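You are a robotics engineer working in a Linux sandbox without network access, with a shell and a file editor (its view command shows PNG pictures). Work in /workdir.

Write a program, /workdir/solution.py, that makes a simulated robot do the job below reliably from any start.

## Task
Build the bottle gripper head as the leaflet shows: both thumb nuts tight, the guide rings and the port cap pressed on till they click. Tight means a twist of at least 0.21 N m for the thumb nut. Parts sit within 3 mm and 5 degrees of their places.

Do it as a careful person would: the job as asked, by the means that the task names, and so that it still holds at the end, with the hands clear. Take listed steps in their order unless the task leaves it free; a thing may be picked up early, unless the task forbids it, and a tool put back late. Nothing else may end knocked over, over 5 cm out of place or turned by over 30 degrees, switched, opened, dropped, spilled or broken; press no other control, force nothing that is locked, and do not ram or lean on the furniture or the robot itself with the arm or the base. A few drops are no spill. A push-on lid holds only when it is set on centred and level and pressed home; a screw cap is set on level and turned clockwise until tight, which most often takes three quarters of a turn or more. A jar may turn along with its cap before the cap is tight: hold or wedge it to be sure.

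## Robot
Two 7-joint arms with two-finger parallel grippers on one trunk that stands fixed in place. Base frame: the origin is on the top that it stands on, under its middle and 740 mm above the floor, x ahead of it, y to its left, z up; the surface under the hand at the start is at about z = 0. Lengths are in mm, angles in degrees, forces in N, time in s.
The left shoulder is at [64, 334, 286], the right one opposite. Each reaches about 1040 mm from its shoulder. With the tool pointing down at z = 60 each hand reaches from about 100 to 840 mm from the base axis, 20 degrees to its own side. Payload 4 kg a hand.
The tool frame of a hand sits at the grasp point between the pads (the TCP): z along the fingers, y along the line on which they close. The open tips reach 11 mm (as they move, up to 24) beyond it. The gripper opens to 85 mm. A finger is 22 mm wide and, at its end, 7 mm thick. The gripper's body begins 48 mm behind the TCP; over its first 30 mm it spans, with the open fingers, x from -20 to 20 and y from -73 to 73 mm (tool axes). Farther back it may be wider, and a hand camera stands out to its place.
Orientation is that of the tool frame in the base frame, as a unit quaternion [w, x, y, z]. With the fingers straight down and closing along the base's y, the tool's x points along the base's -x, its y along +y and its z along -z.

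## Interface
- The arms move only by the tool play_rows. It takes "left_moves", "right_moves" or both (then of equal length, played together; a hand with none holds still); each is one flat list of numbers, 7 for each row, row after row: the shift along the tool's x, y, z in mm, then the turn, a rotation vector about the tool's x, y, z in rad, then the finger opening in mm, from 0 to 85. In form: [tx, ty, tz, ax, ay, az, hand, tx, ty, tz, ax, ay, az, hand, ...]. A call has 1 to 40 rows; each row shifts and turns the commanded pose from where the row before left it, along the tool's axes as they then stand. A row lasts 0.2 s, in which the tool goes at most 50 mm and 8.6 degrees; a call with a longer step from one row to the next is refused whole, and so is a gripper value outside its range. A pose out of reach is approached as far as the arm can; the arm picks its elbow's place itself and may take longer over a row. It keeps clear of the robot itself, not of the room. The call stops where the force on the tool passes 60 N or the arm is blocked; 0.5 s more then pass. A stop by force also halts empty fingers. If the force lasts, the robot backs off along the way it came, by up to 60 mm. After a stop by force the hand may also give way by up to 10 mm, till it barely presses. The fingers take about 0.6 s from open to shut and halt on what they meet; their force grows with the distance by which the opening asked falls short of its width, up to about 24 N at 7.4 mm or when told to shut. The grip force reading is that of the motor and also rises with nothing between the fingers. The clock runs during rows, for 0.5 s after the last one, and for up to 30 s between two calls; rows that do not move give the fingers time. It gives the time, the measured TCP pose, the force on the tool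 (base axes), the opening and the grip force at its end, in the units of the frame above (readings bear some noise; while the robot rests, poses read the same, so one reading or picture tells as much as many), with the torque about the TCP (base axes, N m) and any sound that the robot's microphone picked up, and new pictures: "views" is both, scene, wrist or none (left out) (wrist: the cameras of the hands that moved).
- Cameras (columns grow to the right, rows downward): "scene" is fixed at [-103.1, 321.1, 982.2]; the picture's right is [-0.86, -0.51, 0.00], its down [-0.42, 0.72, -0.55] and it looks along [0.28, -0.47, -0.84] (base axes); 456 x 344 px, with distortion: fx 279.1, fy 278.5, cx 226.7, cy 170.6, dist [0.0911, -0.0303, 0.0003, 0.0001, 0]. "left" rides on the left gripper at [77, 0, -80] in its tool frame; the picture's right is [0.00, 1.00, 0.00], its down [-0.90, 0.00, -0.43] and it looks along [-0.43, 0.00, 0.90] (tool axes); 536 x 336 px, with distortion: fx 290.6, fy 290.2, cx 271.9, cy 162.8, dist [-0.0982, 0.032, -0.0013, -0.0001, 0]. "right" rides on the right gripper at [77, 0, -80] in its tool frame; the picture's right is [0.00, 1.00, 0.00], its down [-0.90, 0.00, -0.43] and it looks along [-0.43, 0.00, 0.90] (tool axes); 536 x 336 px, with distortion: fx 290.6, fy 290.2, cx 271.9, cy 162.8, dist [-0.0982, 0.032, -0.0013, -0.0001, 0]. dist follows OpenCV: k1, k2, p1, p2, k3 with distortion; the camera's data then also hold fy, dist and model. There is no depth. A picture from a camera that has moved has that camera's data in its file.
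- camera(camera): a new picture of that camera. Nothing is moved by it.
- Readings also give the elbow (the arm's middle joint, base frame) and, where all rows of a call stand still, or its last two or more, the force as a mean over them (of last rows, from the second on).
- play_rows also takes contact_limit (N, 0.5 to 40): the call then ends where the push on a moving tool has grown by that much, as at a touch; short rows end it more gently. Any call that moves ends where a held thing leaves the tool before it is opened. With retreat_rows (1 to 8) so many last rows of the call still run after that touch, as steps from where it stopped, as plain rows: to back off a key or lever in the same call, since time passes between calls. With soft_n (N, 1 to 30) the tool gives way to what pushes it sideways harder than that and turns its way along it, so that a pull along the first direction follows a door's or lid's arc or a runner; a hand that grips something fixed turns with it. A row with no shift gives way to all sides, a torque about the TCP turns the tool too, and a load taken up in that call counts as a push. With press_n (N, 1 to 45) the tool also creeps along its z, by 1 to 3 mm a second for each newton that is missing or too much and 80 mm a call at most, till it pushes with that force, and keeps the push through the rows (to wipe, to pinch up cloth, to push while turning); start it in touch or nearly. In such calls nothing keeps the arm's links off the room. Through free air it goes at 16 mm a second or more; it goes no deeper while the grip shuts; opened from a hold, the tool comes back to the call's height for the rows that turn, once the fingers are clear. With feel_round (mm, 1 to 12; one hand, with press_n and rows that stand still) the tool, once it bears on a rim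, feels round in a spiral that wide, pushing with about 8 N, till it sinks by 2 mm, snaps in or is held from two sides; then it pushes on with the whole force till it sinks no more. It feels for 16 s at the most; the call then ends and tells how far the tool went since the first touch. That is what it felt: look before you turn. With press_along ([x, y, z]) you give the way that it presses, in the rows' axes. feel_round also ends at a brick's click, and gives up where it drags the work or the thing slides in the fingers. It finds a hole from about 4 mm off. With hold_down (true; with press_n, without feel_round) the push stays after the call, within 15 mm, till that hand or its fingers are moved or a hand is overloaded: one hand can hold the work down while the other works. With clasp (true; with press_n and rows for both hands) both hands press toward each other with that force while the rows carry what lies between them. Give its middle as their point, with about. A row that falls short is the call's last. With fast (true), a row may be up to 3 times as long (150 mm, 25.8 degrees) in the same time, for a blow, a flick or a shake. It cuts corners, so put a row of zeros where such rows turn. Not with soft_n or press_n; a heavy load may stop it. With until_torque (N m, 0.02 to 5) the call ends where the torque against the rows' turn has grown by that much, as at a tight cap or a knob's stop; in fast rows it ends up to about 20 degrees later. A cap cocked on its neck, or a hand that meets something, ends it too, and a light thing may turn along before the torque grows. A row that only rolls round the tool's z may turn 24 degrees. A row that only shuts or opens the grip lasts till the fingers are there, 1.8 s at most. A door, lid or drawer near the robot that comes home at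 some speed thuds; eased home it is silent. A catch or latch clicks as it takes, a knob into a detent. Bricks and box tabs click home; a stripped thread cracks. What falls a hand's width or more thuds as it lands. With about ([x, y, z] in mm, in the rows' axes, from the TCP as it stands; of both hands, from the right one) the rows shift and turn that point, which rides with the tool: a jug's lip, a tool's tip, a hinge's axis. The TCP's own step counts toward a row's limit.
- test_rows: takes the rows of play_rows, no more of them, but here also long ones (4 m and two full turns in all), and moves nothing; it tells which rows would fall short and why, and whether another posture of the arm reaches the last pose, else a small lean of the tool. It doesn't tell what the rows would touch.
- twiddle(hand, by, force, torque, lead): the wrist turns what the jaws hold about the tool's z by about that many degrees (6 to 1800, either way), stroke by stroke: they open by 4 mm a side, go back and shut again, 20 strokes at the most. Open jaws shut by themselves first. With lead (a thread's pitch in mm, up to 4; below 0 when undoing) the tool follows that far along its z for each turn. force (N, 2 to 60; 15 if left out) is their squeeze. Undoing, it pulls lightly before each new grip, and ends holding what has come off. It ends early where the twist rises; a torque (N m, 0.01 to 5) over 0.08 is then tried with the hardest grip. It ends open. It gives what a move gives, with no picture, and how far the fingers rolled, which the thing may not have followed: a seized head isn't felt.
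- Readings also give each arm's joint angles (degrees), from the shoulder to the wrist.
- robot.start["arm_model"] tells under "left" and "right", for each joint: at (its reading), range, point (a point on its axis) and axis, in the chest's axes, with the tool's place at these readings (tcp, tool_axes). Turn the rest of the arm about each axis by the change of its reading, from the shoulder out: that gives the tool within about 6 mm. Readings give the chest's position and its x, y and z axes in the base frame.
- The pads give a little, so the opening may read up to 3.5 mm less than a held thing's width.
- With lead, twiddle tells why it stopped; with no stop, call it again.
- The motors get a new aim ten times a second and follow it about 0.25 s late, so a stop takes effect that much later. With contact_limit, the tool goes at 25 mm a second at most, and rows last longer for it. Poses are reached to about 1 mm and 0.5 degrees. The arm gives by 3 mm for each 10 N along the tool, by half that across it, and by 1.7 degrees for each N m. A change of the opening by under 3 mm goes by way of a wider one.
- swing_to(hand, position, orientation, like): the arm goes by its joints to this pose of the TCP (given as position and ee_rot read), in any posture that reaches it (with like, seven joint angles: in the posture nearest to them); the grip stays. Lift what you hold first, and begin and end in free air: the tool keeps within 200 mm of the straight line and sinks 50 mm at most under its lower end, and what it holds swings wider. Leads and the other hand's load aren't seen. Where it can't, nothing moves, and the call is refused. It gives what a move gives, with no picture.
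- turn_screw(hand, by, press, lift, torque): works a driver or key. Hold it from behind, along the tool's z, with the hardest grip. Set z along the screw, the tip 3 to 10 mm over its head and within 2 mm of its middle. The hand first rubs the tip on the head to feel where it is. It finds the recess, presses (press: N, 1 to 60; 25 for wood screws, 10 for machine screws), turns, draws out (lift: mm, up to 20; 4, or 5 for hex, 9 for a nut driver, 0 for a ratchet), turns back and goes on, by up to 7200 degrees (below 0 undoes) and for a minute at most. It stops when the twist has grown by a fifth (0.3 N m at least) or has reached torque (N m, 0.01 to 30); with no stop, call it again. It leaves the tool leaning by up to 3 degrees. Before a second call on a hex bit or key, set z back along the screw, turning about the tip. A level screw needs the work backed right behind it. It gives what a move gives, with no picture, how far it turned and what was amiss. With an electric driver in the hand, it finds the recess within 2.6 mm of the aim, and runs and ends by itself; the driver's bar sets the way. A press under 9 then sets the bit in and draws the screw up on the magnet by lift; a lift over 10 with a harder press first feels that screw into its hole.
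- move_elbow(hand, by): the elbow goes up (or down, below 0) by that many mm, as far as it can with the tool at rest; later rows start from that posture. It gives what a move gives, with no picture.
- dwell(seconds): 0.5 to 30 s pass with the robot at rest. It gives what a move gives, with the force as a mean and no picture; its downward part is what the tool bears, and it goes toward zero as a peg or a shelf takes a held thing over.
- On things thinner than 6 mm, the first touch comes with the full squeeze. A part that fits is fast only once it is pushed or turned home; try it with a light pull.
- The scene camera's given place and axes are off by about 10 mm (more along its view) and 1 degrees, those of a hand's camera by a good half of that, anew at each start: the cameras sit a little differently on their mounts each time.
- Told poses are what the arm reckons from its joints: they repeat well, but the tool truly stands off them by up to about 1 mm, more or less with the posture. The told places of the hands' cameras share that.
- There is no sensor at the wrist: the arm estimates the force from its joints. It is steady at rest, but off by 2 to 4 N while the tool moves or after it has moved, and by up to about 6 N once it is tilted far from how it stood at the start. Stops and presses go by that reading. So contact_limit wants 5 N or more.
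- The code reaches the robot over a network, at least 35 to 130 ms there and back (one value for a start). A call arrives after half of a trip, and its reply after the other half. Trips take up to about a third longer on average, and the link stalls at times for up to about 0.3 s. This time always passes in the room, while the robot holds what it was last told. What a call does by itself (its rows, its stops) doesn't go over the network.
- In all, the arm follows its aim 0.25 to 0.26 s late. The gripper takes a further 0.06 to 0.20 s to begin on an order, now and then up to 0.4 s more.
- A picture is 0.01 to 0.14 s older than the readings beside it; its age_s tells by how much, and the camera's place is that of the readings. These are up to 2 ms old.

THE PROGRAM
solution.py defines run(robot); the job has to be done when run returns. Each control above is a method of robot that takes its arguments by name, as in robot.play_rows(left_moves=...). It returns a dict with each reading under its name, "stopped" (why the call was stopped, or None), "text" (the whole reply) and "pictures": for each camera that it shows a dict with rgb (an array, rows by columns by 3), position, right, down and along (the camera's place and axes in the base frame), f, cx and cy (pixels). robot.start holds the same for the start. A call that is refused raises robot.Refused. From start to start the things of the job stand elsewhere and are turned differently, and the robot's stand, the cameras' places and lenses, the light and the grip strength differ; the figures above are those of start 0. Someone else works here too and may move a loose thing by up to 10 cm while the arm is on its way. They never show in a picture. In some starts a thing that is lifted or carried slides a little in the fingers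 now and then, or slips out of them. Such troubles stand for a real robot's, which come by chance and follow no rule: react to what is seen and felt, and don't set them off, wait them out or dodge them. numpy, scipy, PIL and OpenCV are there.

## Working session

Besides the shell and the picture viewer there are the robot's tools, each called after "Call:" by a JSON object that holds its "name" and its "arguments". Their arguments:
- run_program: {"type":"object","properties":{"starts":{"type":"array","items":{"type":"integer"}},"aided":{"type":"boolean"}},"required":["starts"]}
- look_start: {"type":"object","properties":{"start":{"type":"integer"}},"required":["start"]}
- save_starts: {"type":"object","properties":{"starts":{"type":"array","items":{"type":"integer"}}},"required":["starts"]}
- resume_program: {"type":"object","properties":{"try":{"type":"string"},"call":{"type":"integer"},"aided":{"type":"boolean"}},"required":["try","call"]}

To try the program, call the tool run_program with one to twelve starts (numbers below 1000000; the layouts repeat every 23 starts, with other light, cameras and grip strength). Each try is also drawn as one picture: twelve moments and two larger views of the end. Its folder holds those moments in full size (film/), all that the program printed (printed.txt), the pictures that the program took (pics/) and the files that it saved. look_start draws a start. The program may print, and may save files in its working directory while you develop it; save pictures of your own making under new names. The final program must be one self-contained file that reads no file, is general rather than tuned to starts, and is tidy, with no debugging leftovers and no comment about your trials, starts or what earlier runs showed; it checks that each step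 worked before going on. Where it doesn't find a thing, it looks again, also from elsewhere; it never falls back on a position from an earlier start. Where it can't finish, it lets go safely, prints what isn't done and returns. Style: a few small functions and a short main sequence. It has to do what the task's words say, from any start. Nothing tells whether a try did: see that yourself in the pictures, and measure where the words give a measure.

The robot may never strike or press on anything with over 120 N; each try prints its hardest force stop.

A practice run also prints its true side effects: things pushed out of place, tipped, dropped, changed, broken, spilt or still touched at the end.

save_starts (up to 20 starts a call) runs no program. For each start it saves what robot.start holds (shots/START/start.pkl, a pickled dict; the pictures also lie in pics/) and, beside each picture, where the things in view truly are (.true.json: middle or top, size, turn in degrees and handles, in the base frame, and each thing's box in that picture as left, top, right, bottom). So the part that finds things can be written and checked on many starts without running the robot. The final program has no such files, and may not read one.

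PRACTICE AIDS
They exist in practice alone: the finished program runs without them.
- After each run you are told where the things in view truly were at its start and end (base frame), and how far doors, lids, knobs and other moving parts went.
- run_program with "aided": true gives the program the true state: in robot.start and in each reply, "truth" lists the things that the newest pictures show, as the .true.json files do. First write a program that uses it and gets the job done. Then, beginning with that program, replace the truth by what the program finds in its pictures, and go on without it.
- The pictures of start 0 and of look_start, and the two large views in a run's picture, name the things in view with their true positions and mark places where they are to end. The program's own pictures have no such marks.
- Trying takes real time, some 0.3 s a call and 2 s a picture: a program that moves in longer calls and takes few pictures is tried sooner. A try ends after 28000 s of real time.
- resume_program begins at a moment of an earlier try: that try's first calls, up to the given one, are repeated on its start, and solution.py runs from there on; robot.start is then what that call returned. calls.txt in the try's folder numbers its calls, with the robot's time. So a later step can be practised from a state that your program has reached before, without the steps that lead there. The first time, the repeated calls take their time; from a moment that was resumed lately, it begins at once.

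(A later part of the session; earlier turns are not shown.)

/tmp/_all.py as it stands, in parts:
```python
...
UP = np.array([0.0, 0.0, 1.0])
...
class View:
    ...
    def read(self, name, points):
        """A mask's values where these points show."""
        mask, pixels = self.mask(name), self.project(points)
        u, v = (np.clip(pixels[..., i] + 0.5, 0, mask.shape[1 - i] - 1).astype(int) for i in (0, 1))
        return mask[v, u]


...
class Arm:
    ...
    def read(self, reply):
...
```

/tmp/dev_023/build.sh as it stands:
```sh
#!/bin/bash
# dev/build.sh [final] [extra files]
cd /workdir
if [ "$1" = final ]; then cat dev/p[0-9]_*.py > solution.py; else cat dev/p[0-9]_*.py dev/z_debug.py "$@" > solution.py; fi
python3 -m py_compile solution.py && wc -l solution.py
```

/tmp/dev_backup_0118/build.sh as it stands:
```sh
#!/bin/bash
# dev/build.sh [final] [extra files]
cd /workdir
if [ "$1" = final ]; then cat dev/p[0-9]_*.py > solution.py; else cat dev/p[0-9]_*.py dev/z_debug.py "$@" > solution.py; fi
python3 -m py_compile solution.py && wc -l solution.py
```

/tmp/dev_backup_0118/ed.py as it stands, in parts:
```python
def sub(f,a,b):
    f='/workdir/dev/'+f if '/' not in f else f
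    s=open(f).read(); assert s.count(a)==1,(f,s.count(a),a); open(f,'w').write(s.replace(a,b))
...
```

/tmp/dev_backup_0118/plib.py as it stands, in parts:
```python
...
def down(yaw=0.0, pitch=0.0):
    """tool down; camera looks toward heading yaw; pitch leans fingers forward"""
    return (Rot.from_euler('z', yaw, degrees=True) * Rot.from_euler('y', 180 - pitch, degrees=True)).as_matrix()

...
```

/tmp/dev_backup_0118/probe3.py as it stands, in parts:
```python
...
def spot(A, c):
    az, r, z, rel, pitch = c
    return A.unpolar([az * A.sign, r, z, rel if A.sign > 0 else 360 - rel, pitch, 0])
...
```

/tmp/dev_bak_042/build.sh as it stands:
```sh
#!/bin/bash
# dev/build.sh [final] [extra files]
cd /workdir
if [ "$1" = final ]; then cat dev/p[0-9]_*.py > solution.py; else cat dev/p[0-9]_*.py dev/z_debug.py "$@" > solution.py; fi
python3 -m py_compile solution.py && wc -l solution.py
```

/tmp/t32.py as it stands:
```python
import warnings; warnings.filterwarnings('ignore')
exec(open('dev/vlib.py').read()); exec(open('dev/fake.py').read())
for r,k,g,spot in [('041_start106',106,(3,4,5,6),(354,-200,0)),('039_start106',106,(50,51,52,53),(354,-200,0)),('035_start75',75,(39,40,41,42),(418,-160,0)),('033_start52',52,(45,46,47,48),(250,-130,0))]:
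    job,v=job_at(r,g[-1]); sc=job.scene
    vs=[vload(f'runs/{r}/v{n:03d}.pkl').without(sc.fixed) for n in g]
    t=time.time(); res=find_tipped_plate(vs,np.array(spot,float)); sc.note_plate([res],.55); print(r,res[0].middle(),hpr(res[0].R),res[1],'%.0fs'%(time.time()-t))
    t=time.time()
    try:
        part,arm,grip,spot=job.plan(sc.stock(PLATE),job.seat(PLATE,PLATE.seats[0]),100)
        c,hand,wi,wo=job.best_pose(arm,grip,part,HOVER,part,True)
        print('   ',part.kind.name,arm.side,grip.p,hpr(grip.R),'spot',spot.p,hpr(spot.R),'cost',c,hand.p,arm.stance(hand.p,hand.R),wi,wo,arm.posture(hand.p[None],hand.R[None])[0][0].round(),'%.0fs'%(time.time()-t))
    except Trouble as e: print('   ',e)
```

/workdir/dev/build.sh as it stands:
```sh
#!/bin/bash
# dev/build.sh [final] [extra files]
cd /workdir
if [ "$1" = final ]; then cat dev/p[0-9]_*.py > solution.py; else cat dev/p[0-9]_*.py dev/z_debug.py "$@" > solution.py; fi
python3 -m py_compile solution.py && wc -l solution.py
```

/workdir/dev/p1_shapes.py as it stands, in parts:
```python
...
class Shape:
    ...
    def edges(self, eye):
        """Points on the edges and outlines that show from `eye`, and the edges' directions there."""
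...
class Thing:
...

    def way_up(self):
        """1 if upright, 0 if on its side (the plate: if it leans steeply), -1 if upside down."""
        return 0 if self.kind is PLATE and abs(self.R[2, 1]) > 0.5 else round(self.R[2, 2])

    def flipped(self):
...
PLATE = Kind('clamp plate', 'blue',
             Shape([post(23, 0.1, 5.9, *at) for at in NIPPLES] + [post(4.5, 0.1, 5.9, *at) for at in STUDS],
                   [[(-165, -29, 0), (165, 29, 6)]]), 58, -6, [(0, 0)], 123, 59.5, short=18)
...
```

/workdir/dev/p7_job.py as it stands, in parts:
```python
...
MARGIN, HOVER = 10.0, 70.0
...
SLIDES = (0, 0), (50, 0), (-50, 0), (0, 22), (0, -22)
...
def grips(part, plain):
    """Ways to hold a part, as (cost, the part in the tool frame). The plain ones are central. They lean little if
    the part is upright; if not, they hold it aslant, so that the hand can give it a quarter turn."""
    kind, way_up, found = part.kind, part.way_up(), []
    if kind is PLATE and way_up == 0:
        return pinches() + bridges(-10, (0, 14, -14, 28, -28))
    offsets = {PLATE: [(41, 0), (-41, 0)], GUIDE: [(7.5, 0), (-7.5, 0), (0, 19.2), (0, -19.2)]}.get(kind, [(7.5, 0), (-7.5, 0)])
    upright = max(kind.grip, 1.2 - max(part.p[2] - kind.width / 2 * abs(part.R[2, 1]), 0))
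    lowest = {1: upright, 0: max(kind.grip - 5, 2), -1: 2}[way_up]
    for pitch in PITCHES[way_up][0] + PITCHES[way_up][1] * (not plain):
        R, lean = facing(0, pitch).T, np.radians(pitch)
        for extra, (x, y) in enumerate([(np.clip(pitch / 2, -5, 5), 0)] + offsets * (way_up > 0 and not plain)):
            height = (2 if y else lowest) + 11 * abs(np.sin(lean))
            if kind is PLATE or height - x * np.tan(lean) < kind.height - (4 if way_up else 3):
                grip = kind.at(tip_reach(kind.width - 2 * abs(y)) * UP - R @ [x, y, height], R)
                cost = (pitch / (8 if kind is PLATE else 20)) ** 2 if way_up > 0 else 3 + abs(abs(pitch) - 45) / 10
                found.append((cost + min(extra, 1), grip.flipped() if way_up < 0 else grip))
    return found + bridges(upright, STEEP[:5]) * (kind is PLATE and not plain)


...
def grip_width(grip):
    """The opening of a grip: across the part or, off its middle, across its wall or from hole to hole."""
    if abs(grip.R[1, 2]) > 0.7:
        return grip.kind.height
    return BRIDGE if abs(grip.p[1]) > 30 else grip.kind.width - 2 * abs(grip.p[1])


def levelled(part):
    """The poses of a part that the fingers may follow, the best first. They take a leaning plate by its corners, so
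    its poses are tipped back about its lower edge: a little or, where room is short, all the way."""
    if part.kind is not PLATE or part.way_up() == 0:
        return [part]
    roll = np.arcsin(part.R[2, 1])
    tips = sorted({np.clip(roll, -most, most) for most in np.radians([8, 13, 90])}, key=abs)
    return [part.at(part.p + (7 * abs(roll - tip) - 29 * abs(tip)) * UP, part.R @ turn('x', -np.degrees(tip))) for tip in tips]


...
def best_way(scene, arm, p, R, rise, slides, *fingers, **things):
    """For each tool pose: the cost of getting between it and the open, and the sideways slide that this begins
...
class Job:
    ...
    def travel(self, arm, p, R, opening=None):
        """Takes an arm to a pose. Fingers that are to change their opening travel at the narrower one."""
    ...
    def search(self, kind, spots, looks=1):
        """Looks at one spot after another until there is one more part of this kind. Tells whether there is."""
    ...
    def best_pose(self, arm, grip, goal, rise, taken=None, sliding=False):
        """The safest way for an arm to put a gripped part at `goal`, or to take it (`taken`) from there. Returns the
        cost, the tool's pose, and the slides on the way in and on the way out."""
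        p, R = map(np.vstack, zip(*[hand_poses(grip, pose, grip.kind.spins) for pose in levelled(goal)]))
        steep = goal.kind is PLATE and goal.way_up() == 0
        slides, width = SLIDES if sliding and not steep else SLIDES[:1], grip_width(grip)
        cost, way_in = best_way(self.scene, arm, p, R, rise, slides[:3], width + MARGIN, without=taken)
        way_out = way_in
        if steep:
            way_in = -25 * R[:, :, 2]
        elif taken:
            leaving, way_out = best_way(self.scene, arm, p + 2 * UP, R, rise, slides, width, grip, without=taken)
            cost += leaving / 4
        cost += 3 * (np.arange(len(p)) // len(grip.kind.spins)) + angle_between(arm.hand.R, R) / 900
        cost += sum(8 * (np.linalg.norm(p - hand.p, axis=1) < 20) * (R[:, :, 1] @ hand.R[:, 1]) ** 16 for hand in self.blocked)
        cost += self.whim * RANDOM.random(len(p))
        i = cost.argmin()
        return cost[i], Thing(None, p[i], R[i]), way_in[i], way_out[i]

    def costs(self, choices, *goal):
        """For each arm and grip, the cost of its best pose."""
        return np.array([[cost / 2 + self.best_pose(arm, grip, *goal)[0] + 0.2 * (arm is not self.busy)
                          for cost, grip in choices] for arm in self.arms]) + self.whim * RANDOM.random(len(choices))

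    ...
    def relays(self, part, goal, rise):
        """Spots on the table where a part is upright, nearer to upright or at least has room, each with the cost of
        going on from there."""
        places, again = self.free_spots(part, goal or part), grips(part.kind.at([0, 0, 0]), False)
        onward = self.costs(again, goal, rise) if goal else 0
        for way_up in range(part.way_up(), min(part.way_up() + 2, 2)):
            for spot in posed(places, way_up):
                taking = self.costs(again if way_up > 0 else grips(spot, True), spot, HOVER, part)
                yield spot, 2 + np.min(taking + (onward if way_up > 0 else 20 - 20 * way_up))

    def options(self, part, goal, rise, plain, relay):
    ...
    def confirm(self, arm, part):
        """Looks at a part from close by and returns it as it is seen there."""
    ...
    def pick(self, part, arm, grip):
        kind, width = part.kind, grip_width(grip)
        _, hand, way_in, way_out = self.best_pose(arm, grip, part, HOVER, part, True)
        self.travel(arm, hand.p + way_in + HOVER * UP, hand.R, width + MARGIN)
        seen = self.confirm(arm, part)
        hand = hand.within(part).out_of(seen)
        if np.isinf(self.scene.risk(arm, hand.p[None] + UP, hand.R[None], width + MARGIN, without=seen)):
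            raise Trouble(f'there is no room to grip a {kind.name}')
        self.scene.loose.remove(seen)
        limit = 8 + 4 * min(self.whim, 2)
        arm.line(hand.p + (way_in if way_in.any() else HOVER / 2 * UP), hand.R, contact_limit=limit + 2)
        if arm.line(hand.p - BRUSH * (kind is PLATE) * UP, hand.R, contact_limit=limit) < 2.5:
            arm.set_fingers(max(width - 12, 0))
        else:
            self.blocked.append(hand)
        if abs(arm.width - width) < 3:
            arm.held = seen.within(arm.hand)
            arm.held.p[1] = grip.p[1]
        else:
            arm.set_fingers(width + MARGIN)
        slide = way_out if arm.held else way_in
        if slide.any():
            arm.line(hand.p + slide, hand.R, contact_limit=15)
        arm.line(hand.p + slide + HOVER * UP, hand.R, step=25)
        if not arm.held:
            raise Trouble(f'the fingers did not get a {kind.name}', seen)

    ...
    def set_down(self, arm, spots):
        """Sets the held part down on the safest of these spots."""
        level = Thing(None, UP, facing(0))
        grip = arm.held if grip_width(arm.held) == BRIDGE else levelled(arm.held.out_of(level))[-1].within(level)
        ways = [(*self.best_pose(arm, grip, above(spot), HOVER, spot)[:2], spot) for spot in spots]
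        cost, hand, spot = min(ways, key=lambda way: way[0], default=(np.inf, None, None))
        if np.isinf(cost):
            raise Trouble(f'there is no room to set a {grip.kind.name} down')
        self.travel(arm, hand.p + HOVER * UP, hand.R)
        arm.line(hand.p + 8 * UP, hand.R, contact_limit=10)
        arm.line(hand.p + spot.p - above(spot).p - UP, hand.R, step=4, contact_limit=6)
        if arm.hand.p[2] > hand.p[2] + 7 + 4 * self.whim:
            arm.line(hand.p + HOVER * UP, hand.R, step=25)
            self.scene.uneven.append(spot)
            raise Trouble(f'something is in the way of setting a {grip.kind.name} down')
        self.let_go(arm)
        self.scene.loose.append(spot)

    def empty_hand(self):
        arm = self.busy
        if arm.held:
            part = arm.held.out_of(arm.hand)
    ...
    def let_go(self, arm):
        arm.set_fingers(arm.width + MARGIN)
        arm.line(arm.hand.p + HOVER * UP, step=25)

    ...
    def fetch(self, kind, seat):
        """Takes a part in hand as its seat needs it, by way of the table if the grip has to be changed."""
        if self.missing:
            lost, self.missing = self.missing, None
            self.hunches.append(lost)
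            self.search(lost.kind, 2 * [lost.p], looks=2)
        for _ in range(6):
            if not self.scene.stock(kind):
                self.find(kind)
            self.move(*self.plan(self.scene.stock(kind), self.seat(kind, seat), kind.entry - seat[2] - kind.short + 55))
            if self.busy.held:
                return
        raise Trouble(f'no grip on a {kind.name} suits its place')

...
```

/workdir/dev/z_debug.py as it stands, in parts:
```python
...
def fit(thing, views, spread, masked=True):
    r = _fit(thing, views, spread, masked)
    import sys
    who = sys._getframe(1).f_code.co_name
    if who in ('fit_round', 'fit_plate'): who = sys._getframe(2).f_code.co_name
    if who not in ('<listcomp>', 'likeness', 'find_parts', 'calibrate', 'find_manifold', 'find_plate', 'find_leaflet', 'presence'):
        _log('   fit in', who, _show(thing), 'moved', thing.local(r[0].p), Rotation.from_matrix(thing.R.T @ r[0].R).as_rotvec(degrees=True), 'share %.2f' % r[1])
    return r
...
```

View /workdir/runs/046_start106/film.png

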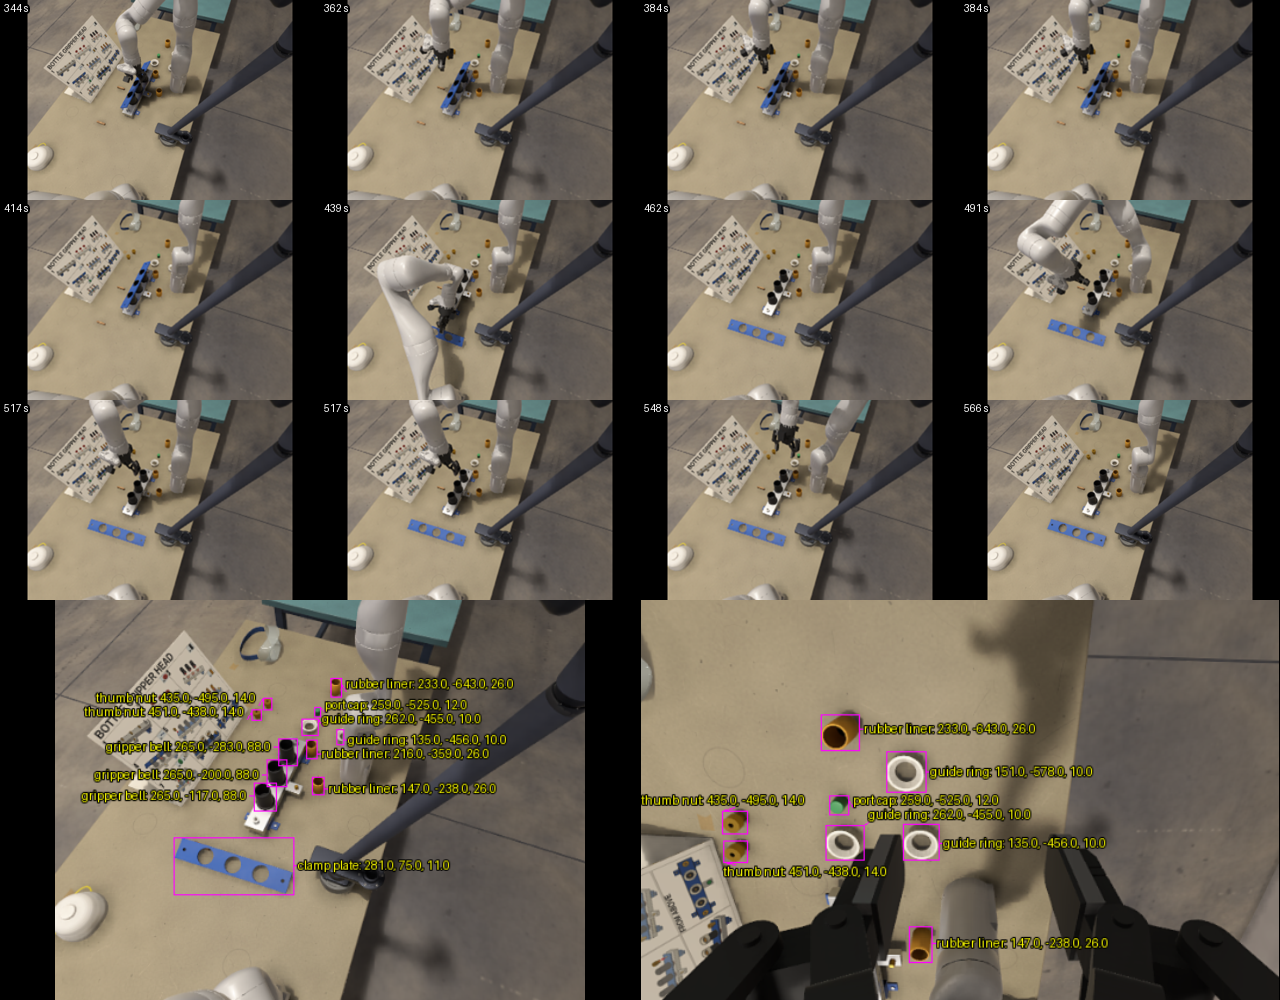

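```bash
cd /workdir; sed -i "s/'find_leaflet', 'presence')/'find_leaflet', 'presence', '<genexpr>', 'find_tipped_plate')/" dev/z_debug.py; grep -v "fit in <genexpr>\|fit in find_tipped" runs/046_start106/log.txt | cut -c1-230 | sed -n 20,125p
```

```text
 383.9    picture v005 #14 search
 385.6    #15 r play_ 5  [ 403.8 -113.1  212.8] [-120.3   20.    -0.2] w 85.0 F [ 0.4 -0.4 -0.6] Tz -0.22 j 21 35 -27 f0  
 385.6    picture v006 #16 search
 385.6    search -> True cpu 29.2
 385.6    plan -> (<clamp plate [ 268.4 -199.6  115. ] [-90.   -0.1 -37.9]>, left, <clamp plate [41.   3.  36.1] [180.   0. -90.]>, <clamp plate [280.  80.  22.] [  0.   0. -50.]>) cpu 8.0
 385.6 PICK (<clamp plate [ 268.4 -199.6  115. ] [-90.   -0.1 -37.9]>, left, <clamp plate [41.   3.  36.1] [180.   0. -90.]>)
 414.1    #17 r play_ 20  [  60.5 -691.8  397.6] [90.2  0.2 -0.1] w 85.0 F [ 0.2  0.8 -2.6] Tz -0.1 j -65 7 29 f0  
 414.9    #18 r play_ 1  [  61.2 -690.5  399.8] [90.2  0.2 -0. ] w 85.0 F [ 1.8  0.3 -1.1] Tz -0.04 j -65 6 29 f0  
 416.7    #19 l play_ 3  [ 21.7 674.3 450.8] [-130.2   -4.8   -0. ] w 16.0 F [ 0.8  0.2 -1.1] Tz 0.06 j -56 2 47 f0  
 423.9    #20 l play_ 31  [ 222.9 -158.1  223.9] [ 90.1  -0.3 -52. ] w 16.0 F [ 2.2  0.  -2.7] Tz -0.1 j 76 44 -39 f0  
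 423.9    picture v007 #21 pick
 423.9    fit in confirm <clamp plate [ 268.4 -199.6  115. ] [-90.   -0.1 -37.9]> moved [-0.7 -3.2 -0.7] [ 1.6 -0.   0.1] share 0.37
 423.9    fit in confirm <clamp plate [ 268.4 -199.6  115. ] [-90.   -0.1 -37.9]> moved [-0.4 -0.6  0.1] [6.6 0.2 0.1] share 0.48
 427.5    #22 l play_ 2 {'contact_limit': 12.0} [ 218.9 -157.3  152.2] [ 89.8   0.5 -58.6] w 16.0 F [ 2.5 -0.1 -2.3] Tz 0.0 j 82 54 -34 f0  
 429.1    #23 l play_ 1 {'contact_limit': 10.0} [ 238.8 -158.8  135.5] [ 89.9   0.1 -58.8] w 16.0 F [ 1.4  1.3 -1.2] Tz -0.25 j 80 55 -33 f0  
 430.6    #24 l play_ 3  [ 238.7 -159.   136.6] [ 89.8  -0.1 -58.8] w 5.9 F [2.3 1.2 0.9] Tz -0.32 j 80 55 -33 f22  
 431.9    #25 l play_ 3  [ 238.5 -157.7  205.5] [ 89.9   0.1 -58.5] w 5.9 F [ 1.8  0.2 -4.2] Tz -0.18 j 79 48 -34 f22  
 431.9 SET_DOWN (left, (<clamp plate [280.  80.  22.] [  0.   0. -50.]>))
 435.6    #26 l play_ 14  [239.8  58.6 134.3] [-180.    -0.6  -40.1] w 5.9 F [-1.  -0.1 -2.4] Tz -0.11 j 53 46 -27 f21  
 438.6    #27 l play_ 2 {'contact_limit': 10} [239.6  59.7  70.8] [-180.    -0.3  -40.1] w 5.9 F [-0.4 -0.7 -2.9] Tz 0.0 j 54 52 -25 f21  
 440.4    #28 l play_ 6 {'contact_limit': 6} [239.4  58.5  51.4] [-180.    -0.3  -40.2] w 5.9 F [-1.  -1.1 -1. ] Tz -0.03 j 55 54 -24 f21  
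 441.8    #29 l play_ 3  [239.4  58.5  51.3] [-180.    -0.3  -40.2] w 16.0 F [-0.9 -1.4 -1.9] Tz -0.05 j 55 55 -24 f1  
 443.0    #30 l play_ 3  [239.7  58.8 121.1] [-180.    -0.3  -40. ] w 16.0 F [-0.3 -1.5 -1.4] Tz -0.13 j 53 47 -26 f0  
 443.0    plan -> (<clamp plate [280.  80.  22.] [  0.   0. -50.]>, right, <clamp plate [ 0.  41.2 12.8] [-90.   0. 180.]>, <clamp plate [ 400. -160.    0.] [90.  0.  0.]>) cpu 10.5
 443.0 PICK (<clamp plate [280.  80.  22.] [  0.   0. -50.]>, right, <clamp plate [ 0.  41.2 12.8] [-90.   0. 180.]>)
 458.6    #31 l play_ 22  [ 60.3 689.1 400.7] [-90.1  -0.1  -0.1] w 16.0 F [ 1.   0.9 -0.8] Tz 0.08 j -53 6 43 f0  
 460.2    #32 r play_ 3  [  61.1 -690.5  399.5] [90.2  0.2 -0. ] w 52.3 F [ 0.2  0.9 -1.5] Tz -0.06 j -65 6 29 f0  
 460.2 TROUBLE in route the right arm has no free way
 460.2 TROUBLE in pick the right arm has no free way
 460.2 SHOWS (clamp plate, [ 0.   0.  59.5])
 460.2    picture v008 #33 shows
 460.2    presence 0.00
 466.7    #34 r play_ 18  [ 306.1 -185.8  294.9] [-160.1    5.     0. ] w 52.3 F [-1.2 -0.7 -2.8] Tz -0.12 j 3 3 -27 f0  
 468.1    #35 r play_ 3  [ 306.1 -185.7  294.8] [-160.1    5.    -0.1] w 85.0 F [-0.2 -0.7 -3. ] Tz -0.11 j 3 3 -27 f0  
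 468.1    picture v009 #36 shows
 468.1    presence 0.41
 471.4    #37 r play_ 11  [ 286.  -235.9  296.2] [119.8   4.9   0.2] w 85.0 F [-0.2  2.   0.5] Tz 0.04 j -12 -6 -25 f0  
 471.4    picture v010 #38 shows
 471.4    presence 0.63
 471.4    shows -> False cpu 1.0
 471.4    plan -> (<clamp plate [280.  80.  22.] [  0.   0. -50.]>, right, <clamp plate [ 0.  41.2 12.8] [-90.   0. 180.]>, <clamp plate [ 400. -160.    0.] [90.  0.  0.]>) cpu 10.7
 471.4 PICK (<clamp plate [280.  80.  22.] [  0.   0. -50.]>, right, <clamp plate [ 0.  41.2 12.8] [-90.   0. 180.]>)
 484.2    #39 r play_ 3  [ 286.  -235.8  296.2] [119.9   4.9   0.2] w 52.3 F [-0.1  0.9 -1. ] Tz 0.07 j -12 -6 -25 f0  
 484.2 TROUBLE in route the right arm has no free way
 484.2 TROUBLE in pick the right arm has no free way
 484.2 SHOWS (clamp plate, [ 0.   0.  59.5])
 484.2    picture v011 #40 shows
 484.2    presence 0.65
 490.7    #41 r play_ 19  [ 282.4 -100.3  277.5] [-100.1   20.     0.1] w 52.3 F [ 1.   1.2 -2.7] Tz -0.16 j 19 24 -50 f0  
 492.2    #42 r play_ 3  [ 282.3 -100.2  277.5] [-100.1   20.     0.1] w 85.0 F [ 2.2  0.4 -1.6] Tz -0.22 j 19 24 -50 f0  
 492.2    picture v012 #43 shows
 492.2    presence 0.57
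 496.5    #44 r play_ 16  [ 298.3 -227.   296.1] [140.    5.   -0.3] w 85.0 F [-0.3  0.  -1.1] Tz -0.05 j -8 -3 -24 f0  
 496.5    picture v013 #45 shows
 496.5    presence 0.54
 496.5    shows -> False cpu 1.2
 496.5    plan -> (<clamp plate [280.  80.  22.] [  0.   0. -50.]>, right, <clamp plate [ 0.  41.2 12.8] [-90.   0. 180.]>, <clamp plate [ 400. -160.    0.] [90.  0.  0.]>) cpu 11.2
 496.5 PICK (<clamp plate [280.  80.  22.] [  0.   0. -50.]>, right, <clamp plate [ 0.  41.2 12.8] [-90.   0. 180.]>)
 509.6    #46 r play_ 3  [ 298.1 -226.6  296.1] [140.2   4.9  -0.2] w 52.3 F [-0.5 -0.4 -3.4] Tz -0.03 j -8 -3 -24 f0  
 509.6 TROUBLE in route the right arm has no free way
 509.6 TROUBLE in pick the right arm has no free way
 509.6 SHOWS (clamp plate, [ 0.   0.  59.5])
 509.6    picture v014 #47 shows
 509.6    presence 0.58
 515.6    #48 r play_ 16  [ 272.4 -157.6  296. ] [-99.9   4.9  -0.2] w 52.3 F [-0.3 -1.7 -2. ] Tz 0.02 j 7 1 -35 f0  
 517.2    #49 r play_ 3  [ 272.5 -157.8  296. ] [-100.     4.9   -0.2] w 85.0 F [-0.6 -1.  -1.9] Tz 0.02 j 7 1 -35 f0  
 517.2    picture v015 #50 shows
 517.2    presence 0.58
 522.5    #51 r play_ 21  [ 281.7 -298.7  277.9] [99.9 20.   0.1] w 85.0 F [ 0.4 -1.  -0.5] Tz 0.01 j -22 -4 -5 f0  
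 522.5    picture v016 #52 shows
 522.5    presence 0.52
 522.5    shows -> False cpu 1.2
 522.5    plan -> (<clamp plate [280.  80.  22.] [  0.   0. -50.]>, right, <clamp plate [ 0.  41.2 12.8] [-90.   0. 180.]>, <clamp plate [400. 200.   0.] [0. 0. 0.]>) cpu 10.1
 522.5 PICK (<clamp plate [280.  80.  22.] [  0.   0. -50.]>, right, <clamp plate [ 0.  41.2 12.8] [-90.   0. 180.]>)
 534.6    #53 r play_ 3  [ 281.7 -298.6  277.8] [99.5 19.9  0.1] w 52.3 F [-0.1 -1.5 -1.4] Tz -0.07 j -22 -4 -5 f0  
 534.6 TROUBLE in route the right arm has no free way
 534.6 TROUBLE in pick the right arm has no free way
 534.6 SHOWS (clamp plate, [ 0.   0.  59.5])
 534.6    picture v017 #54 shows
 534.6    presence 0.53
 541.5    #55 r play_ 19  [ 285.1 -161.9  296. ] [-119.5    5.2    0.1] w 52.3 F [ 1.2 -1.  -2. ] Tz -0.14 j 8 2 -31 f0  
 543.1    #56 r play_ 3  [ 285.6 -162.7  296.4] [-119.5    5.1    0.2] w 85.0 F [ 0.1  0.4 -0.8] Tz -0.12 j 8 2 -31 f0  
 543.1    picture v018 #57 shows
 543.1    presence 0.58
 548.4    #58 r play_ 21  [ 247.2 -298.1  276.6] [79.9 20.4  0.1] w 85.0 F [-2.4 -0.2 -2.3] Tz -0.02 j -34 -14 -7 f0  
 548.4    picture v019 #59 shows
 548.4    presence 0.62
 548.4    shows -> False cpu 1.3
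 548.4    plan -> (<clamp plate [280.  80.  22.] [  0.   0. -50.]>, right, <clamp plate [ 0.  41.2 12.8] [-90.   0. 180.]>, <clamp plate [ 400. -160.    0.] [90.  0.  0.]>) cpu 9.9
 548.4 PICK (<clamp plate [280.  80.  22.] [  0.   0. -50.]>, right, <clamp plate [ 0.  41.2 12.8] [-90.   0. 180.]>)
 560.3    #60 r play_ 3  [ 247.3 -298.   276.8] [79.9 20.2  0.1] w 52.3 F [-2.  -0.5 -1.6] Tz 0.01 j -34 -14 -7 f0  
 560.3 TROUBLE in route the right arm has no free way
 560.3 TROUBLE in pick the right arm has no free way
 566.1    #61 r play_ 12  [  61.2 -689.2  399.8] [90.   0.2  0.3] w 52.3 F [-0.2  0.8 -2.5] Tz 0.08 j -61 6 33 f0  
```

```bash
cd /workdir; grep -v "fit in <genexpr>\|fit in find_tipped" runs/045_start75/log.txt | cut -c1-200 | sed -n 16,75p
```

```text
 315.1    #10 r play_ 19  [ 403.9 -145.1  233.1] [139.9  -9.9   0.2] w 84.8 F [ 0.1 -0.3  2.4] Tz 0.01 j 25 15 -13 f0  
 315.1    picture v006 #11 search
 315.1    search -> True cpu 13.6
 315.1    plan -> (<clamp plate [ 418.8 -159.    31.7] [88.4 -0.9 90. ]>, right, <clamp plate [ 1.3 -3.  36. ] [-180.   -7.   90.]>, <clamp plate [240.   0.  22.] [45.  0. 50.]>) cpu 10.3
 315.1 PICK (<clamp plate [ 418.8 -159.    31.7] [88.4 -0.9 90. ]>, right, <clamp plate [ 1.3 -3.  36. ] [-180.   -7.   90.]>)
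 340.8    #12 r play_ 3  [ 404.3 -145.4  233.2] [140.1  -9.8   0.2] w 16.3 F [1.7 0.4 1.7] Tz -0.01 j 25 15 -13 f0  
 345.0    #13 r play_ 18  [ 421.3 -153.8  162.6] [-91.9   6.   -0.1] w 16.3 F [0.4 0.5 1.3] Tz 0.15 j 1 31 -41 f0  
 345.0    picture v007 #14 pick
 345.0    fit in confirm <clamp plate [ 418.8 -159.    31.7] [88.4 -0.9 90. ]> moved [ 0.4 -0.8 -0. ] [-0.  -0.1  0.2] share 1.00
 345.0    fit in confirm <clamp plate [ 418.8 -159.    31.7] [88.4 -0.9 90. ]> moved [ 0.4 -0.8 -0.1] [ 0.1 -0.1  0.2] share 1.00
 348.6    #15 r play_ 2 {'contact_limit': 12.0} [ 422.4 -154.1   92.7] [-91.5   6.1  -0. ] w 16.3 F [ 0.4 -0.2  1.2] Tz 0.1 j 5 37 -36 f0  
 350.2    #16 r play_ 1 {'contact_limit': 10.0} [ 421.7 -155.8   66.2] [-91.5   6.   -0.1] w 16.3 F [ 1.5 -1.9  2.7] Tz 0.18 j 6 40 -34 f0  
 351.9    #17 r play_ 3  [ 421.8 -156.    66.2] [-91.5   5.4  -0.3] w 6.1 F [1.4 0.3 1.7] Tz 0.09 j 6 40 -34 f21  
 353.2    #18 r play_ 3  [ 421.5 -156.2  139. ] [-91.5   6.   -0.1] w 6.1 F [ 1.3 -0.8 -1.2] Tz -0.11 j 2 33 -40 f21  
 353.2 SET_DOWN (right, (<clamp plate [240.   0.  22.] [45.  0. 50.]>))
 356.9    #19 r play_ 15  [229.2  16.1 130. ] [-139.2    5.    40.3] w 6.1 F [ 2.5  0.1 -0.7] Tz 0.21 j 71 46 -21 f22  
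 359.9    #20 r play_ 2 {'contact_limit': 10} [229.1  16.5  70.6] [-139.1    5.    39.7] w 6.1 F [ 2.  -0.3 -1. ] Tz 0.28 j 71 52 -21 f21  
 361.9    #21 r play_ 6 {'contact_limit': 6} [228.2  16.7  54.6] [-139.3    4.8   40.2] w 6.1 F [ 1.9  1.1 -1.1] Tz 0.06 j 72 54 -20 f21 STOP 
 363.3    #22 r play_ 3  [228.4  16.5  54.6] [-139.3    5.3   40.1] w 16.0 F [1.5 1.6 1.7] Tz 0.14 j 72 54 -20 f0  
 364.5    #23 r play_ 3  [228.4  16.1 124.9] [-139.2    5.3   40. ] w 16.0 F [2.1 0.1 2.4] Tz 0.14 j 71 47 -21 f0  
 364.5    plan -> (<clamp plate [240.   0.  22.] [45.  0. 50.]>, left, <clamp plate [ 0.  41.2 12.8] [-90.   0. 180.]>, <clamp plate [440.  40.   0.] [45.  0.  0.]>) cpu 11.5
 364.5 PICK (<clamp plate [240.   0.  22.] [45.  0. 50.]>, left, <clamp plate [ 0.  41.2 12.8] [-90.   0. 180.]>)
 382.3    #24 r play_ 24  [  58.5 -690.   397.8] [90.2  0.2 -0.3] w 16.0 F [1.5 0.  0.1] Tz 0.03 j -43 8 57 f0  
 383.5    #25 l play_ 3  [ 59.6 689.8 399.8] [-90.    0.2  -0.2] w 51.5 F [-0.1 -1.7  1.4] Tz -0.09 j -57 6 38 f0  
 390.6    #26 l play_ 32  [288.5   8.8 116.3] [134.7  50.    0.2] w 52.0 F [-1.7 -0.8  1.4] Tz -0.2 j 44 62 -15 f0  
 390.6    picture v008 #27 pick
 390.6    fit in confirm <clamp plate [240.   0.  22.] [45.  0. 50.]> moved [-0.  -0.4 -0. ] [0.  0.  0.2] share 0.17
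 390.6    fit in confirm <clamp plate [240.   0.  22.] [45.  0. 50.]> moved [ 0.4 -0.3 -0.7] [1.1 0.3 0.2] share 0.16
 390.6 TROUBLE in confirm a clamp plate is no longer where it was seen
 390.6 TROUBLE in pick a clamp plate is no longer where it was seen
 390.6 SHOWS (clamp plate, [ 0.   0.  59.5])
 390.6    picture v009 #28 shows
 390.6    presence 0.00
 394.9    #29 l play_ 16  [ 248.5 -293.2  299.6] [160.1  -9.7  -0.1] w 52.0 F [-0.4  0.3  1.9] Tz 0.01 j 75 48 -7 f0  
 396.5    #30 l play_ 3  [ 249.3 -293.8  298.9] [160.1  -9.8  -0.1] w 85.1 F [-0.6  0.9  1.2] Tz 0.18 j 75 48 -7 f0  
 396.5    picture v010 #31 shows
 396.5    presence 0.58
 399.8    #32 l play_ 11  [ 315.8 -212.2  277.9] [-120.    19.9    0.4] w 85.1 F [-1.2  0.6  1.8] Tz -0.13 j 55 34 -1 f0  
 399.8    picture v011 #33 shows
 399.8    presence 0.55
 399.8    shows -> False cpu 1.0
 399.8 SEARCH (clamp plate, ([240.   0.  22.], [240.   0.  22.]))
 405.8    #34 l play_ 24  [218.9 -37.3 230.1] [59.5  4.8 -0.1] w 85.1 F [-0.7 -0.8  1.5] Tz -0.01 j 40 24 -41 f0  
 405.8    picture v012 #35 search
 408.7    #36 l play_ 11  [272.5 -26.2 230.6] [140.5   5.3  -0.2] w 85.1 F [-2.  -1.3  1.1] Tz -0.13 j 43 24 -21 f0  
 408.7    picture v013 #37 search
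 408.7    search -> True cpu 14.3
 408.7    plan -> (<clamp plate [233.    6.4   0.2] [45.2  0.  -0.2]>, left, <clamp plate [ 0.   0.  20.9] [180.   0. 180.]>, None) cpu 1.1
 408.7 PICK (<clamp plate [233.    6.4   0.2] [45.2  0.  -0.2]>, left, <clamp plate [ 0.   0.  20.9] [180.   0. 180.]>)
 425.5    #38 l play_ 3  [272.3 -26.2 230.6] [140.2   5.2  -0.2] w 68.5 F [-0.7 -1.7  1.1] Tz -0.07 j 43 24 -22 f0  
 429.4    #39 l play_ 16  [232.6   6.2  91.1] [45.3  0.1  0.2] w 68.5 F [-0.8 -0.8  1.6] Tz 0.05 j 36 32 -36 f0  
 429.4    picture v014 #40 pick
 429.4    fit in confirm <clamp plate [233.    6.4   0.2] [45.2  0.  -0.2]> moved [-0.7 -0.  -0.1] [0.1 0.1 0. ] share 0.94
 429.4    fit in confirm <clamp plate [233.    6.4   0.2] [45.2  0.  -0.2]> moved [-0.7 -0.  -0.3] [0.2 0.  0. ] share 0.98
 431.6    #41 l play_ 1 {'contact_limit': 14.0} [232.8   6.2  56.3] [45.3 -0.2  0.3] w 68.5 F [-0.7 -0.9  1.8] Tz -0.03 j 38 36 -32 f0  
 433.7    #42 l play_ 1 {'contact_limit': 12.0} [232.3   6.3  19.2] [45.2  0.  -0.3] w 68.5 F [-0.1 -1.5  2.1] Tz 0.08 j 43 40 -26 f0  
 435.1    #43 l play_ 3  [232.9   5.2  19.6] [45.2  0.  -0.3] w 57.9 F [0.7 1.1 3. ] Tz 0.09 j 43 40 -26 f22  
 436.3    #44 l play_ 3  [232.1   6.4  91. ] [45.3 -0.3  0.4] w 57.9 F [ 0.4  0.  -1.2] Tz -0.19 j 35 33 -37 f22  
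 436.3 INSERT (left, [ 0.   0.  59.5])
 439.3    #45 l play_ 11  [ 265.1 -301.   196.1] [89.7  0.2 -0.4] w 57.9 F [-0.2 -0.7 -2. ] Tz 0.11 j 66 58 -24 f22  
```

```bash
cd /workdir; cat dev/ed.py; cat > /tmp/e45.py <<'E'
exec(open('dev/ed.py').read())
f='dev/p7_job.py'
s=open(f).read()
def rep(a,b):
    global s
    assert s.count(a)==1,a
    s=s.replace(a,b)
rep("""            way_in = -25 * R[:, :, 2]
""","""            way_in = -25 * R[:, :, 2]
            cost += best_way(self.scene, arm, p + way_in, R, rise, slides, width + MARGIN)[0] / 4
""")
rep("""        self.let_go(arm)
        self.scene.loose.append(spot)
""","""        self.let_go(arm)
        if spot.is_steep():
            self.missing = spot
        else:
            self.scene.loose.append(spot)
""")
rep("""        if self.missing:
            lost, self.missing = self.missing, None
            self.hunches.append(lost)
            self.search(lost.kind, 2 * [lost.p], looks=2)
        for _ in range(6):
""","""        for _ in range(6):
            if self.missing:
                lost, self.missing = self.missing, None
                self.hunches.append(lost)
                self.search(lost.kind, 2 * [lost.p], looks=2)
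""")
rep("""        steep = goal.kind is PLATE and goal.way_up() == 0
        slides, width = SLIDES if sliding and not steep else SLIDES[:1], grip_width(grip)
""","""        slides, width = SLIDES if sliding and not goal.is_steep() else SLIDES[:1], grip_width(grip)
""")
rep("        if steep:\n","        if goal.is_steep():\n")
rep("    if kind is PLATE and way_up == 0:\n","    if part.is_steep():\n")
rep("    if part.kind is not PLATE or part.way_up() == 0:\n","    if part.kind is not PLATE or part.is_steep():\n")
rep("""        self.travel(arm, hand.p + way_in + HOVER * UP, hand.R, width + MARGIN)
        seen = self.confirm(arm, part)
""","""        self.blocked.append(hand)
        self.travel(arm, hand.p + way_in + HOVER * UP, hand.R, width + MARGIN)
        self.blocked.pop()
        seen = self.confirm(arm, part)
""")
open(f,'w').write(s)
f='dev/p1_shapes.py'
s=open(f).read()
rep('''    def way_up(self):
        """1 if upright, 0 if on its side (the plate: if it leans steeply), -1 if upside down."""
        return 0 if self.kind is PLATE and abs(self.R[2, 1]) > 0.5 else round(self.R[2, 2])
''','''    def is_steep(self):
        """Whether this is the plate, standing or leaning on one of its long edges."""
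        return self.kind is PLATE and abs(self.R[2, 1]) > 0.5

    def way_up(self):
        """1 if upright, 0 if on its side, -1 if upside down."""
        return 0 if self.is_steep() else round(self.R[2, 2])
''')
open(f,'w').write(s)
E
python3 /tmp/e45.py; python3 /tmp/t32.py; cat dev/dry.py | head -40
```

```text
def sub(f,a,b):
    f='/workdir/dev/'+f if '/' not in f else f
    s=open(f).read(); assert s.count(a)==1,(f,s.count(a),a); open(f,'w').write(s.replace(a,b))
def between(f,a,b,new):
    f='/workdir/dev/'+f if '/' not in f else f
    s=open(f).read(); i=s.index(a); j=s.index(b,i+1) if b else len(s); open(f,'w').write(s[:i]+new+s[j:])
041_start106 [ 276.16 -199.82  114.65] [90.06  0.15 55.14] 0.87202567 11s
    clamp plate left [41.    3.   36.08] [180.   0. -90.] spot [240. 120.  22.] [ 45.   0. -50.] cost 1.6905335321287467 [ 255.49 -158.76  144.14] [-87.86 488.61 144.14 177.92  -0.15 -34.86] [-14.29   0.04  20.51] [0. 0. 0.] [ 88.  38.   0.  95.  45.  54. -28.] 12s
039_start106 [ 361.49 -134.9    59.23] [151.9  -10.84  74.  ] 0.8020481 10s
    clamp plate left [ -0.   -41.25  12.8 ] [-90.   0. 180.] spot [480. 160.   0.] [135.   0.   0.] cost 8.83473932321722 [ 330.63 -107.75   69.64] [-23.23 462.67  69.64 118.39 -70.76  34.8 ] [12.46 20.59  6.77] [0. 0. 0.] [ 23.  66.   0. 100. -78.  77. 154.] 15s
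035_start75 [ 421.49 -159.17   29.58] [-91.58   0.2  -90.22] 0.8803148 11s
    clamp plate right [ 0.   -3.   36.08] [-180.    0.   90.] spot [240.   0.  22.] [45.  0. 50.] cost 0.8778999279130029 [ 421.63 -159.3    65.66] [ 25.06 400.47  65.66 243.37  -0.2   -0.22] [ 0.09 -0.09 25.  ] [0. 0. 0.] [ 25.  33.   0. 114.  -1.  33.  64.] 15s
033_start52 [ 201.4  -120.     24.97] [-167.03    0.07   52.25] 0.8111108 11s
    clamp plate right [ -0.   -41.25  12.8 ] [-90.   0. 180.] spot [360.  80.   0.] [0. 0. 0.] cost 0.5666986471137532 [ 239.85 -103.19   31.02] [ 75.02 481.99  31.02 207.86  52.25   0.12] [-4.46 19.26 15.31] [0. 0. 0.] [75. 58.  0. 99. 23. 73. 11.] 10s
exec(open('dev/vlib.py').read()); exec(open('dev/fake.py').read())
import re
def gname(g):
    pitch=round(np.degrees(np.arcsin(g.R.T[0,2]))); x,y,_=g.R.T@(tip_reach(grip_width(g))*UP-g.p)
    return f'{pitch or ""}'+('' if abs(x)<5.1 else 'x')+('' if abs(y)<1 else 'w')
def dry(job,kind,seat,out):
    sc=job.scene; s=kind.name.split()[0][:3]
    def go(arm,p,R):
        if job.busy is not arm:
            b=job.busy; q=b.pose(b.mirrored(90,360,400,180,0)); sc.route(b,*q); b.hand=Thing(None,*q); job.busy=arm
        try: sc.route(arm,p,R)
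        except Trouble: out.append(f'NOWAY{arm.stance(arm.hand.p,arm.hand.R).round()}->{arm.stance(p,R).round()}')
        arm.hand=Thing(None,p,R)
    try:
        for leg in range(4):
            rise=kind.entry-seat[2]-kind.short+55
            part,arm,grip,spot=job.plan(sc.stock(kind),job.seat(kind,seat),rise)
            c,h,wi,wo=job.best_pose(arm,grip,part,HOVER,part,True); arm.width=grip_width(grip)+10; go(arm,h.p+wi+HOVER*UP,h.R); arm.hand=Thing(None,h.p+wo+HOVER*UP,h.R)
            roll=' roll %.0f tips %.1f'%(np.degrees(np.arcsin(h.R[2,1])),min(h.world([0,s*36,tip_reach(58)])[2] for s in (1,-1)))*(kind is PLATE) if kind is PLATE else ''; sc.loose.remove(part); arm.held=grip; arm.opening=0; arm.width=grip_width(grip)
            c2,h,*_=job.best_pose(arm,grip,above(spot) if spot else job.seat(kind,seat),HOVER if spot else rise); go(arm,h.p+(HOVER if spot else rise)*UP,h.R); arm.held=None
            s+=f':{arm.side[0]}{gname(grip)}{"i" if wi.any() else ""}{"o" if wo.any() else ""}({c:.0f},{c2:.0f}){roll}'
            if spot is None: break
            sc.loose.append(spot)
    except Trouble as e: s+=':'+str(e); job.busy.held=None
    return s
if __name__=='__main__' and len(sys.argv)>1:
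  for k in map(int,sys.argv[1:]):
    job=job_for(k); sc=job.scene; out=[]; t0=time.time()
    for o in TRUTH[str(k)]:
        if o['name'] in KINDS and not any(np.hypot(*(p.p[:2]-o['centre'][:2]))<10 for p in sc.loose): sc.loose.append(KINDS[o['name']].at([*o['centre'][:2],0]))
    for kind in (RING,BELL,PLATE,NUT,LINER,GUIDE,CAP)[:int(os.environ.get('N',7))]:
        for seat in kind.seats:
            s=dry(job,kind,seat,out)
            sc.head.shape=sc.head.shape.plus(kind.shape,seat)
            if not re.fullmatch(r'\w+:[lr]-?(7|14|22)?\([012],[012]\)',s) or kind is PLATE: out.append(s)
    print(k,'%.0fs'%(time.time()-t0),' '.join(out),flush=True)
```

```bash
cd /workdir; cat > /tmp/e46.py <<'E'
exec(open('dev/ed.py').read())
sub('p7_job.py',"""                taking = self.costs(again if way_up > 0 else grips(spot, True), spot, HOVER, part)
                yield spot, 2 + np.min(taking + (onward if way_up > 0 else 20 - 20 * way_up))
""","""                if spot.is_steep():
                    yield spot, 8
                elif way_up > 0:
                    yield spot, 2 + np.min(self.costs(again, spot, HOVER, part) + onward)
                else:
                    yield spot, 2 + np.min(self.costs(grips(spot, True), spot, HOVER, part)) + 20 - 20 * way_up
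""")
sub('p7_job.py',"        self.blocked.append(hand)\n        self.travel(","        self.blocked.append(hand)  # unless the arm gets there\n        self.travel(")
E
python3 /tmp/e46.py; python3 /tmp/t32.py & (N=3 python3 dev/dry.py 3 8 14 22 2>&1 | cut -c1-250); wait
```

```text
041_start106 [ 276.16 -199.82  114.65] [90.06  0.15 55.14] 0.87202567 15s
    clamp plate left [41.    3.   36.08] [180.   0. -90.] spot [240. 120.  22.] [ 45.   0. -50.] cost 1.6905335321287467 [ 255.49 -158.76  144.14] [-87.86 488.61 144.14 177.92  -0.15 -34.86] [-14.29   0.04  20.51] [0. 0. 0.] [ 88.  38.   0.  95.  45.  54. -28.] 6s
039_start106 [ 361.49 -134.9    59.13] [151.9  -10.81  74.  ] 0.80534905 14s
    clamp plate left [ 0.    3.   36.08] [180.   0. -90.] spot [240. 120.  22.] [ 45.   0. -50.] cost 0.338981397989345 [ 362.54 -146.73   93.2 ] [-61.69 657.01  93.2  213.59  10.81 -16.  ] [ 0.73 -8.2  23.61] [0. 0. 0.] [ 62.  60.   0.  51.   7.  87. -34.] 10s
035_start75 [ 421.5  -159.13   29.59] [-91.57   0.2  -90.2 ] 0.88063955 14s
    clamp plate right [ 0.   -3.   36.08] [-180.    0.   90.] spot [240.   0.  22.] [45.  0. 50.] cost 0.8771306482501937 [ 421.62 -159.26   65.67] [ 25.06 400.4   65.67 243.36  -0.2   -0.2 ] [ 0.09 -0.09 25.  ] [0. 0. 0.] [ 25.  33.   0. 114.  -0.  33.  64.] 10s
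033_start52 [ 201.4  -119.99   24.96] [-167.03    0.06   52.31] 0.80780816 15s
    clamp plate right [ -0.   -41.25  12.8 ] [-90.   0. 180.] spot [360.  80.   0.] [0. 0. 0.] cost 0.5671535944052458 [ 239.85 -103.18   30.99] [ 75.02 482.2   30.99 207.87  52.31   0.1 ] [-4.45 19.27 15.29] [0. 0. 0.] [75. 58.  0. 98. 23. 74. 11.] 5s
3 10s cla:r(1,1) roll 0 tips 7.4
8 44s buf:r(0,0):r7(1,1) gri:l22x(2,0) cla:r(0,1) roll 0 tips 1.2
14 18s cla:r(0,0) roll -4 tips 1.2:l(0,1) roll 0 tips 1.2
22 33s buf:l(0,0):l7(1,1) cla:l(0,1) roll 0 tips 1.2
```

```bash
cd /workdir; dev/build.sh
```

```text
1517 solution.py
```

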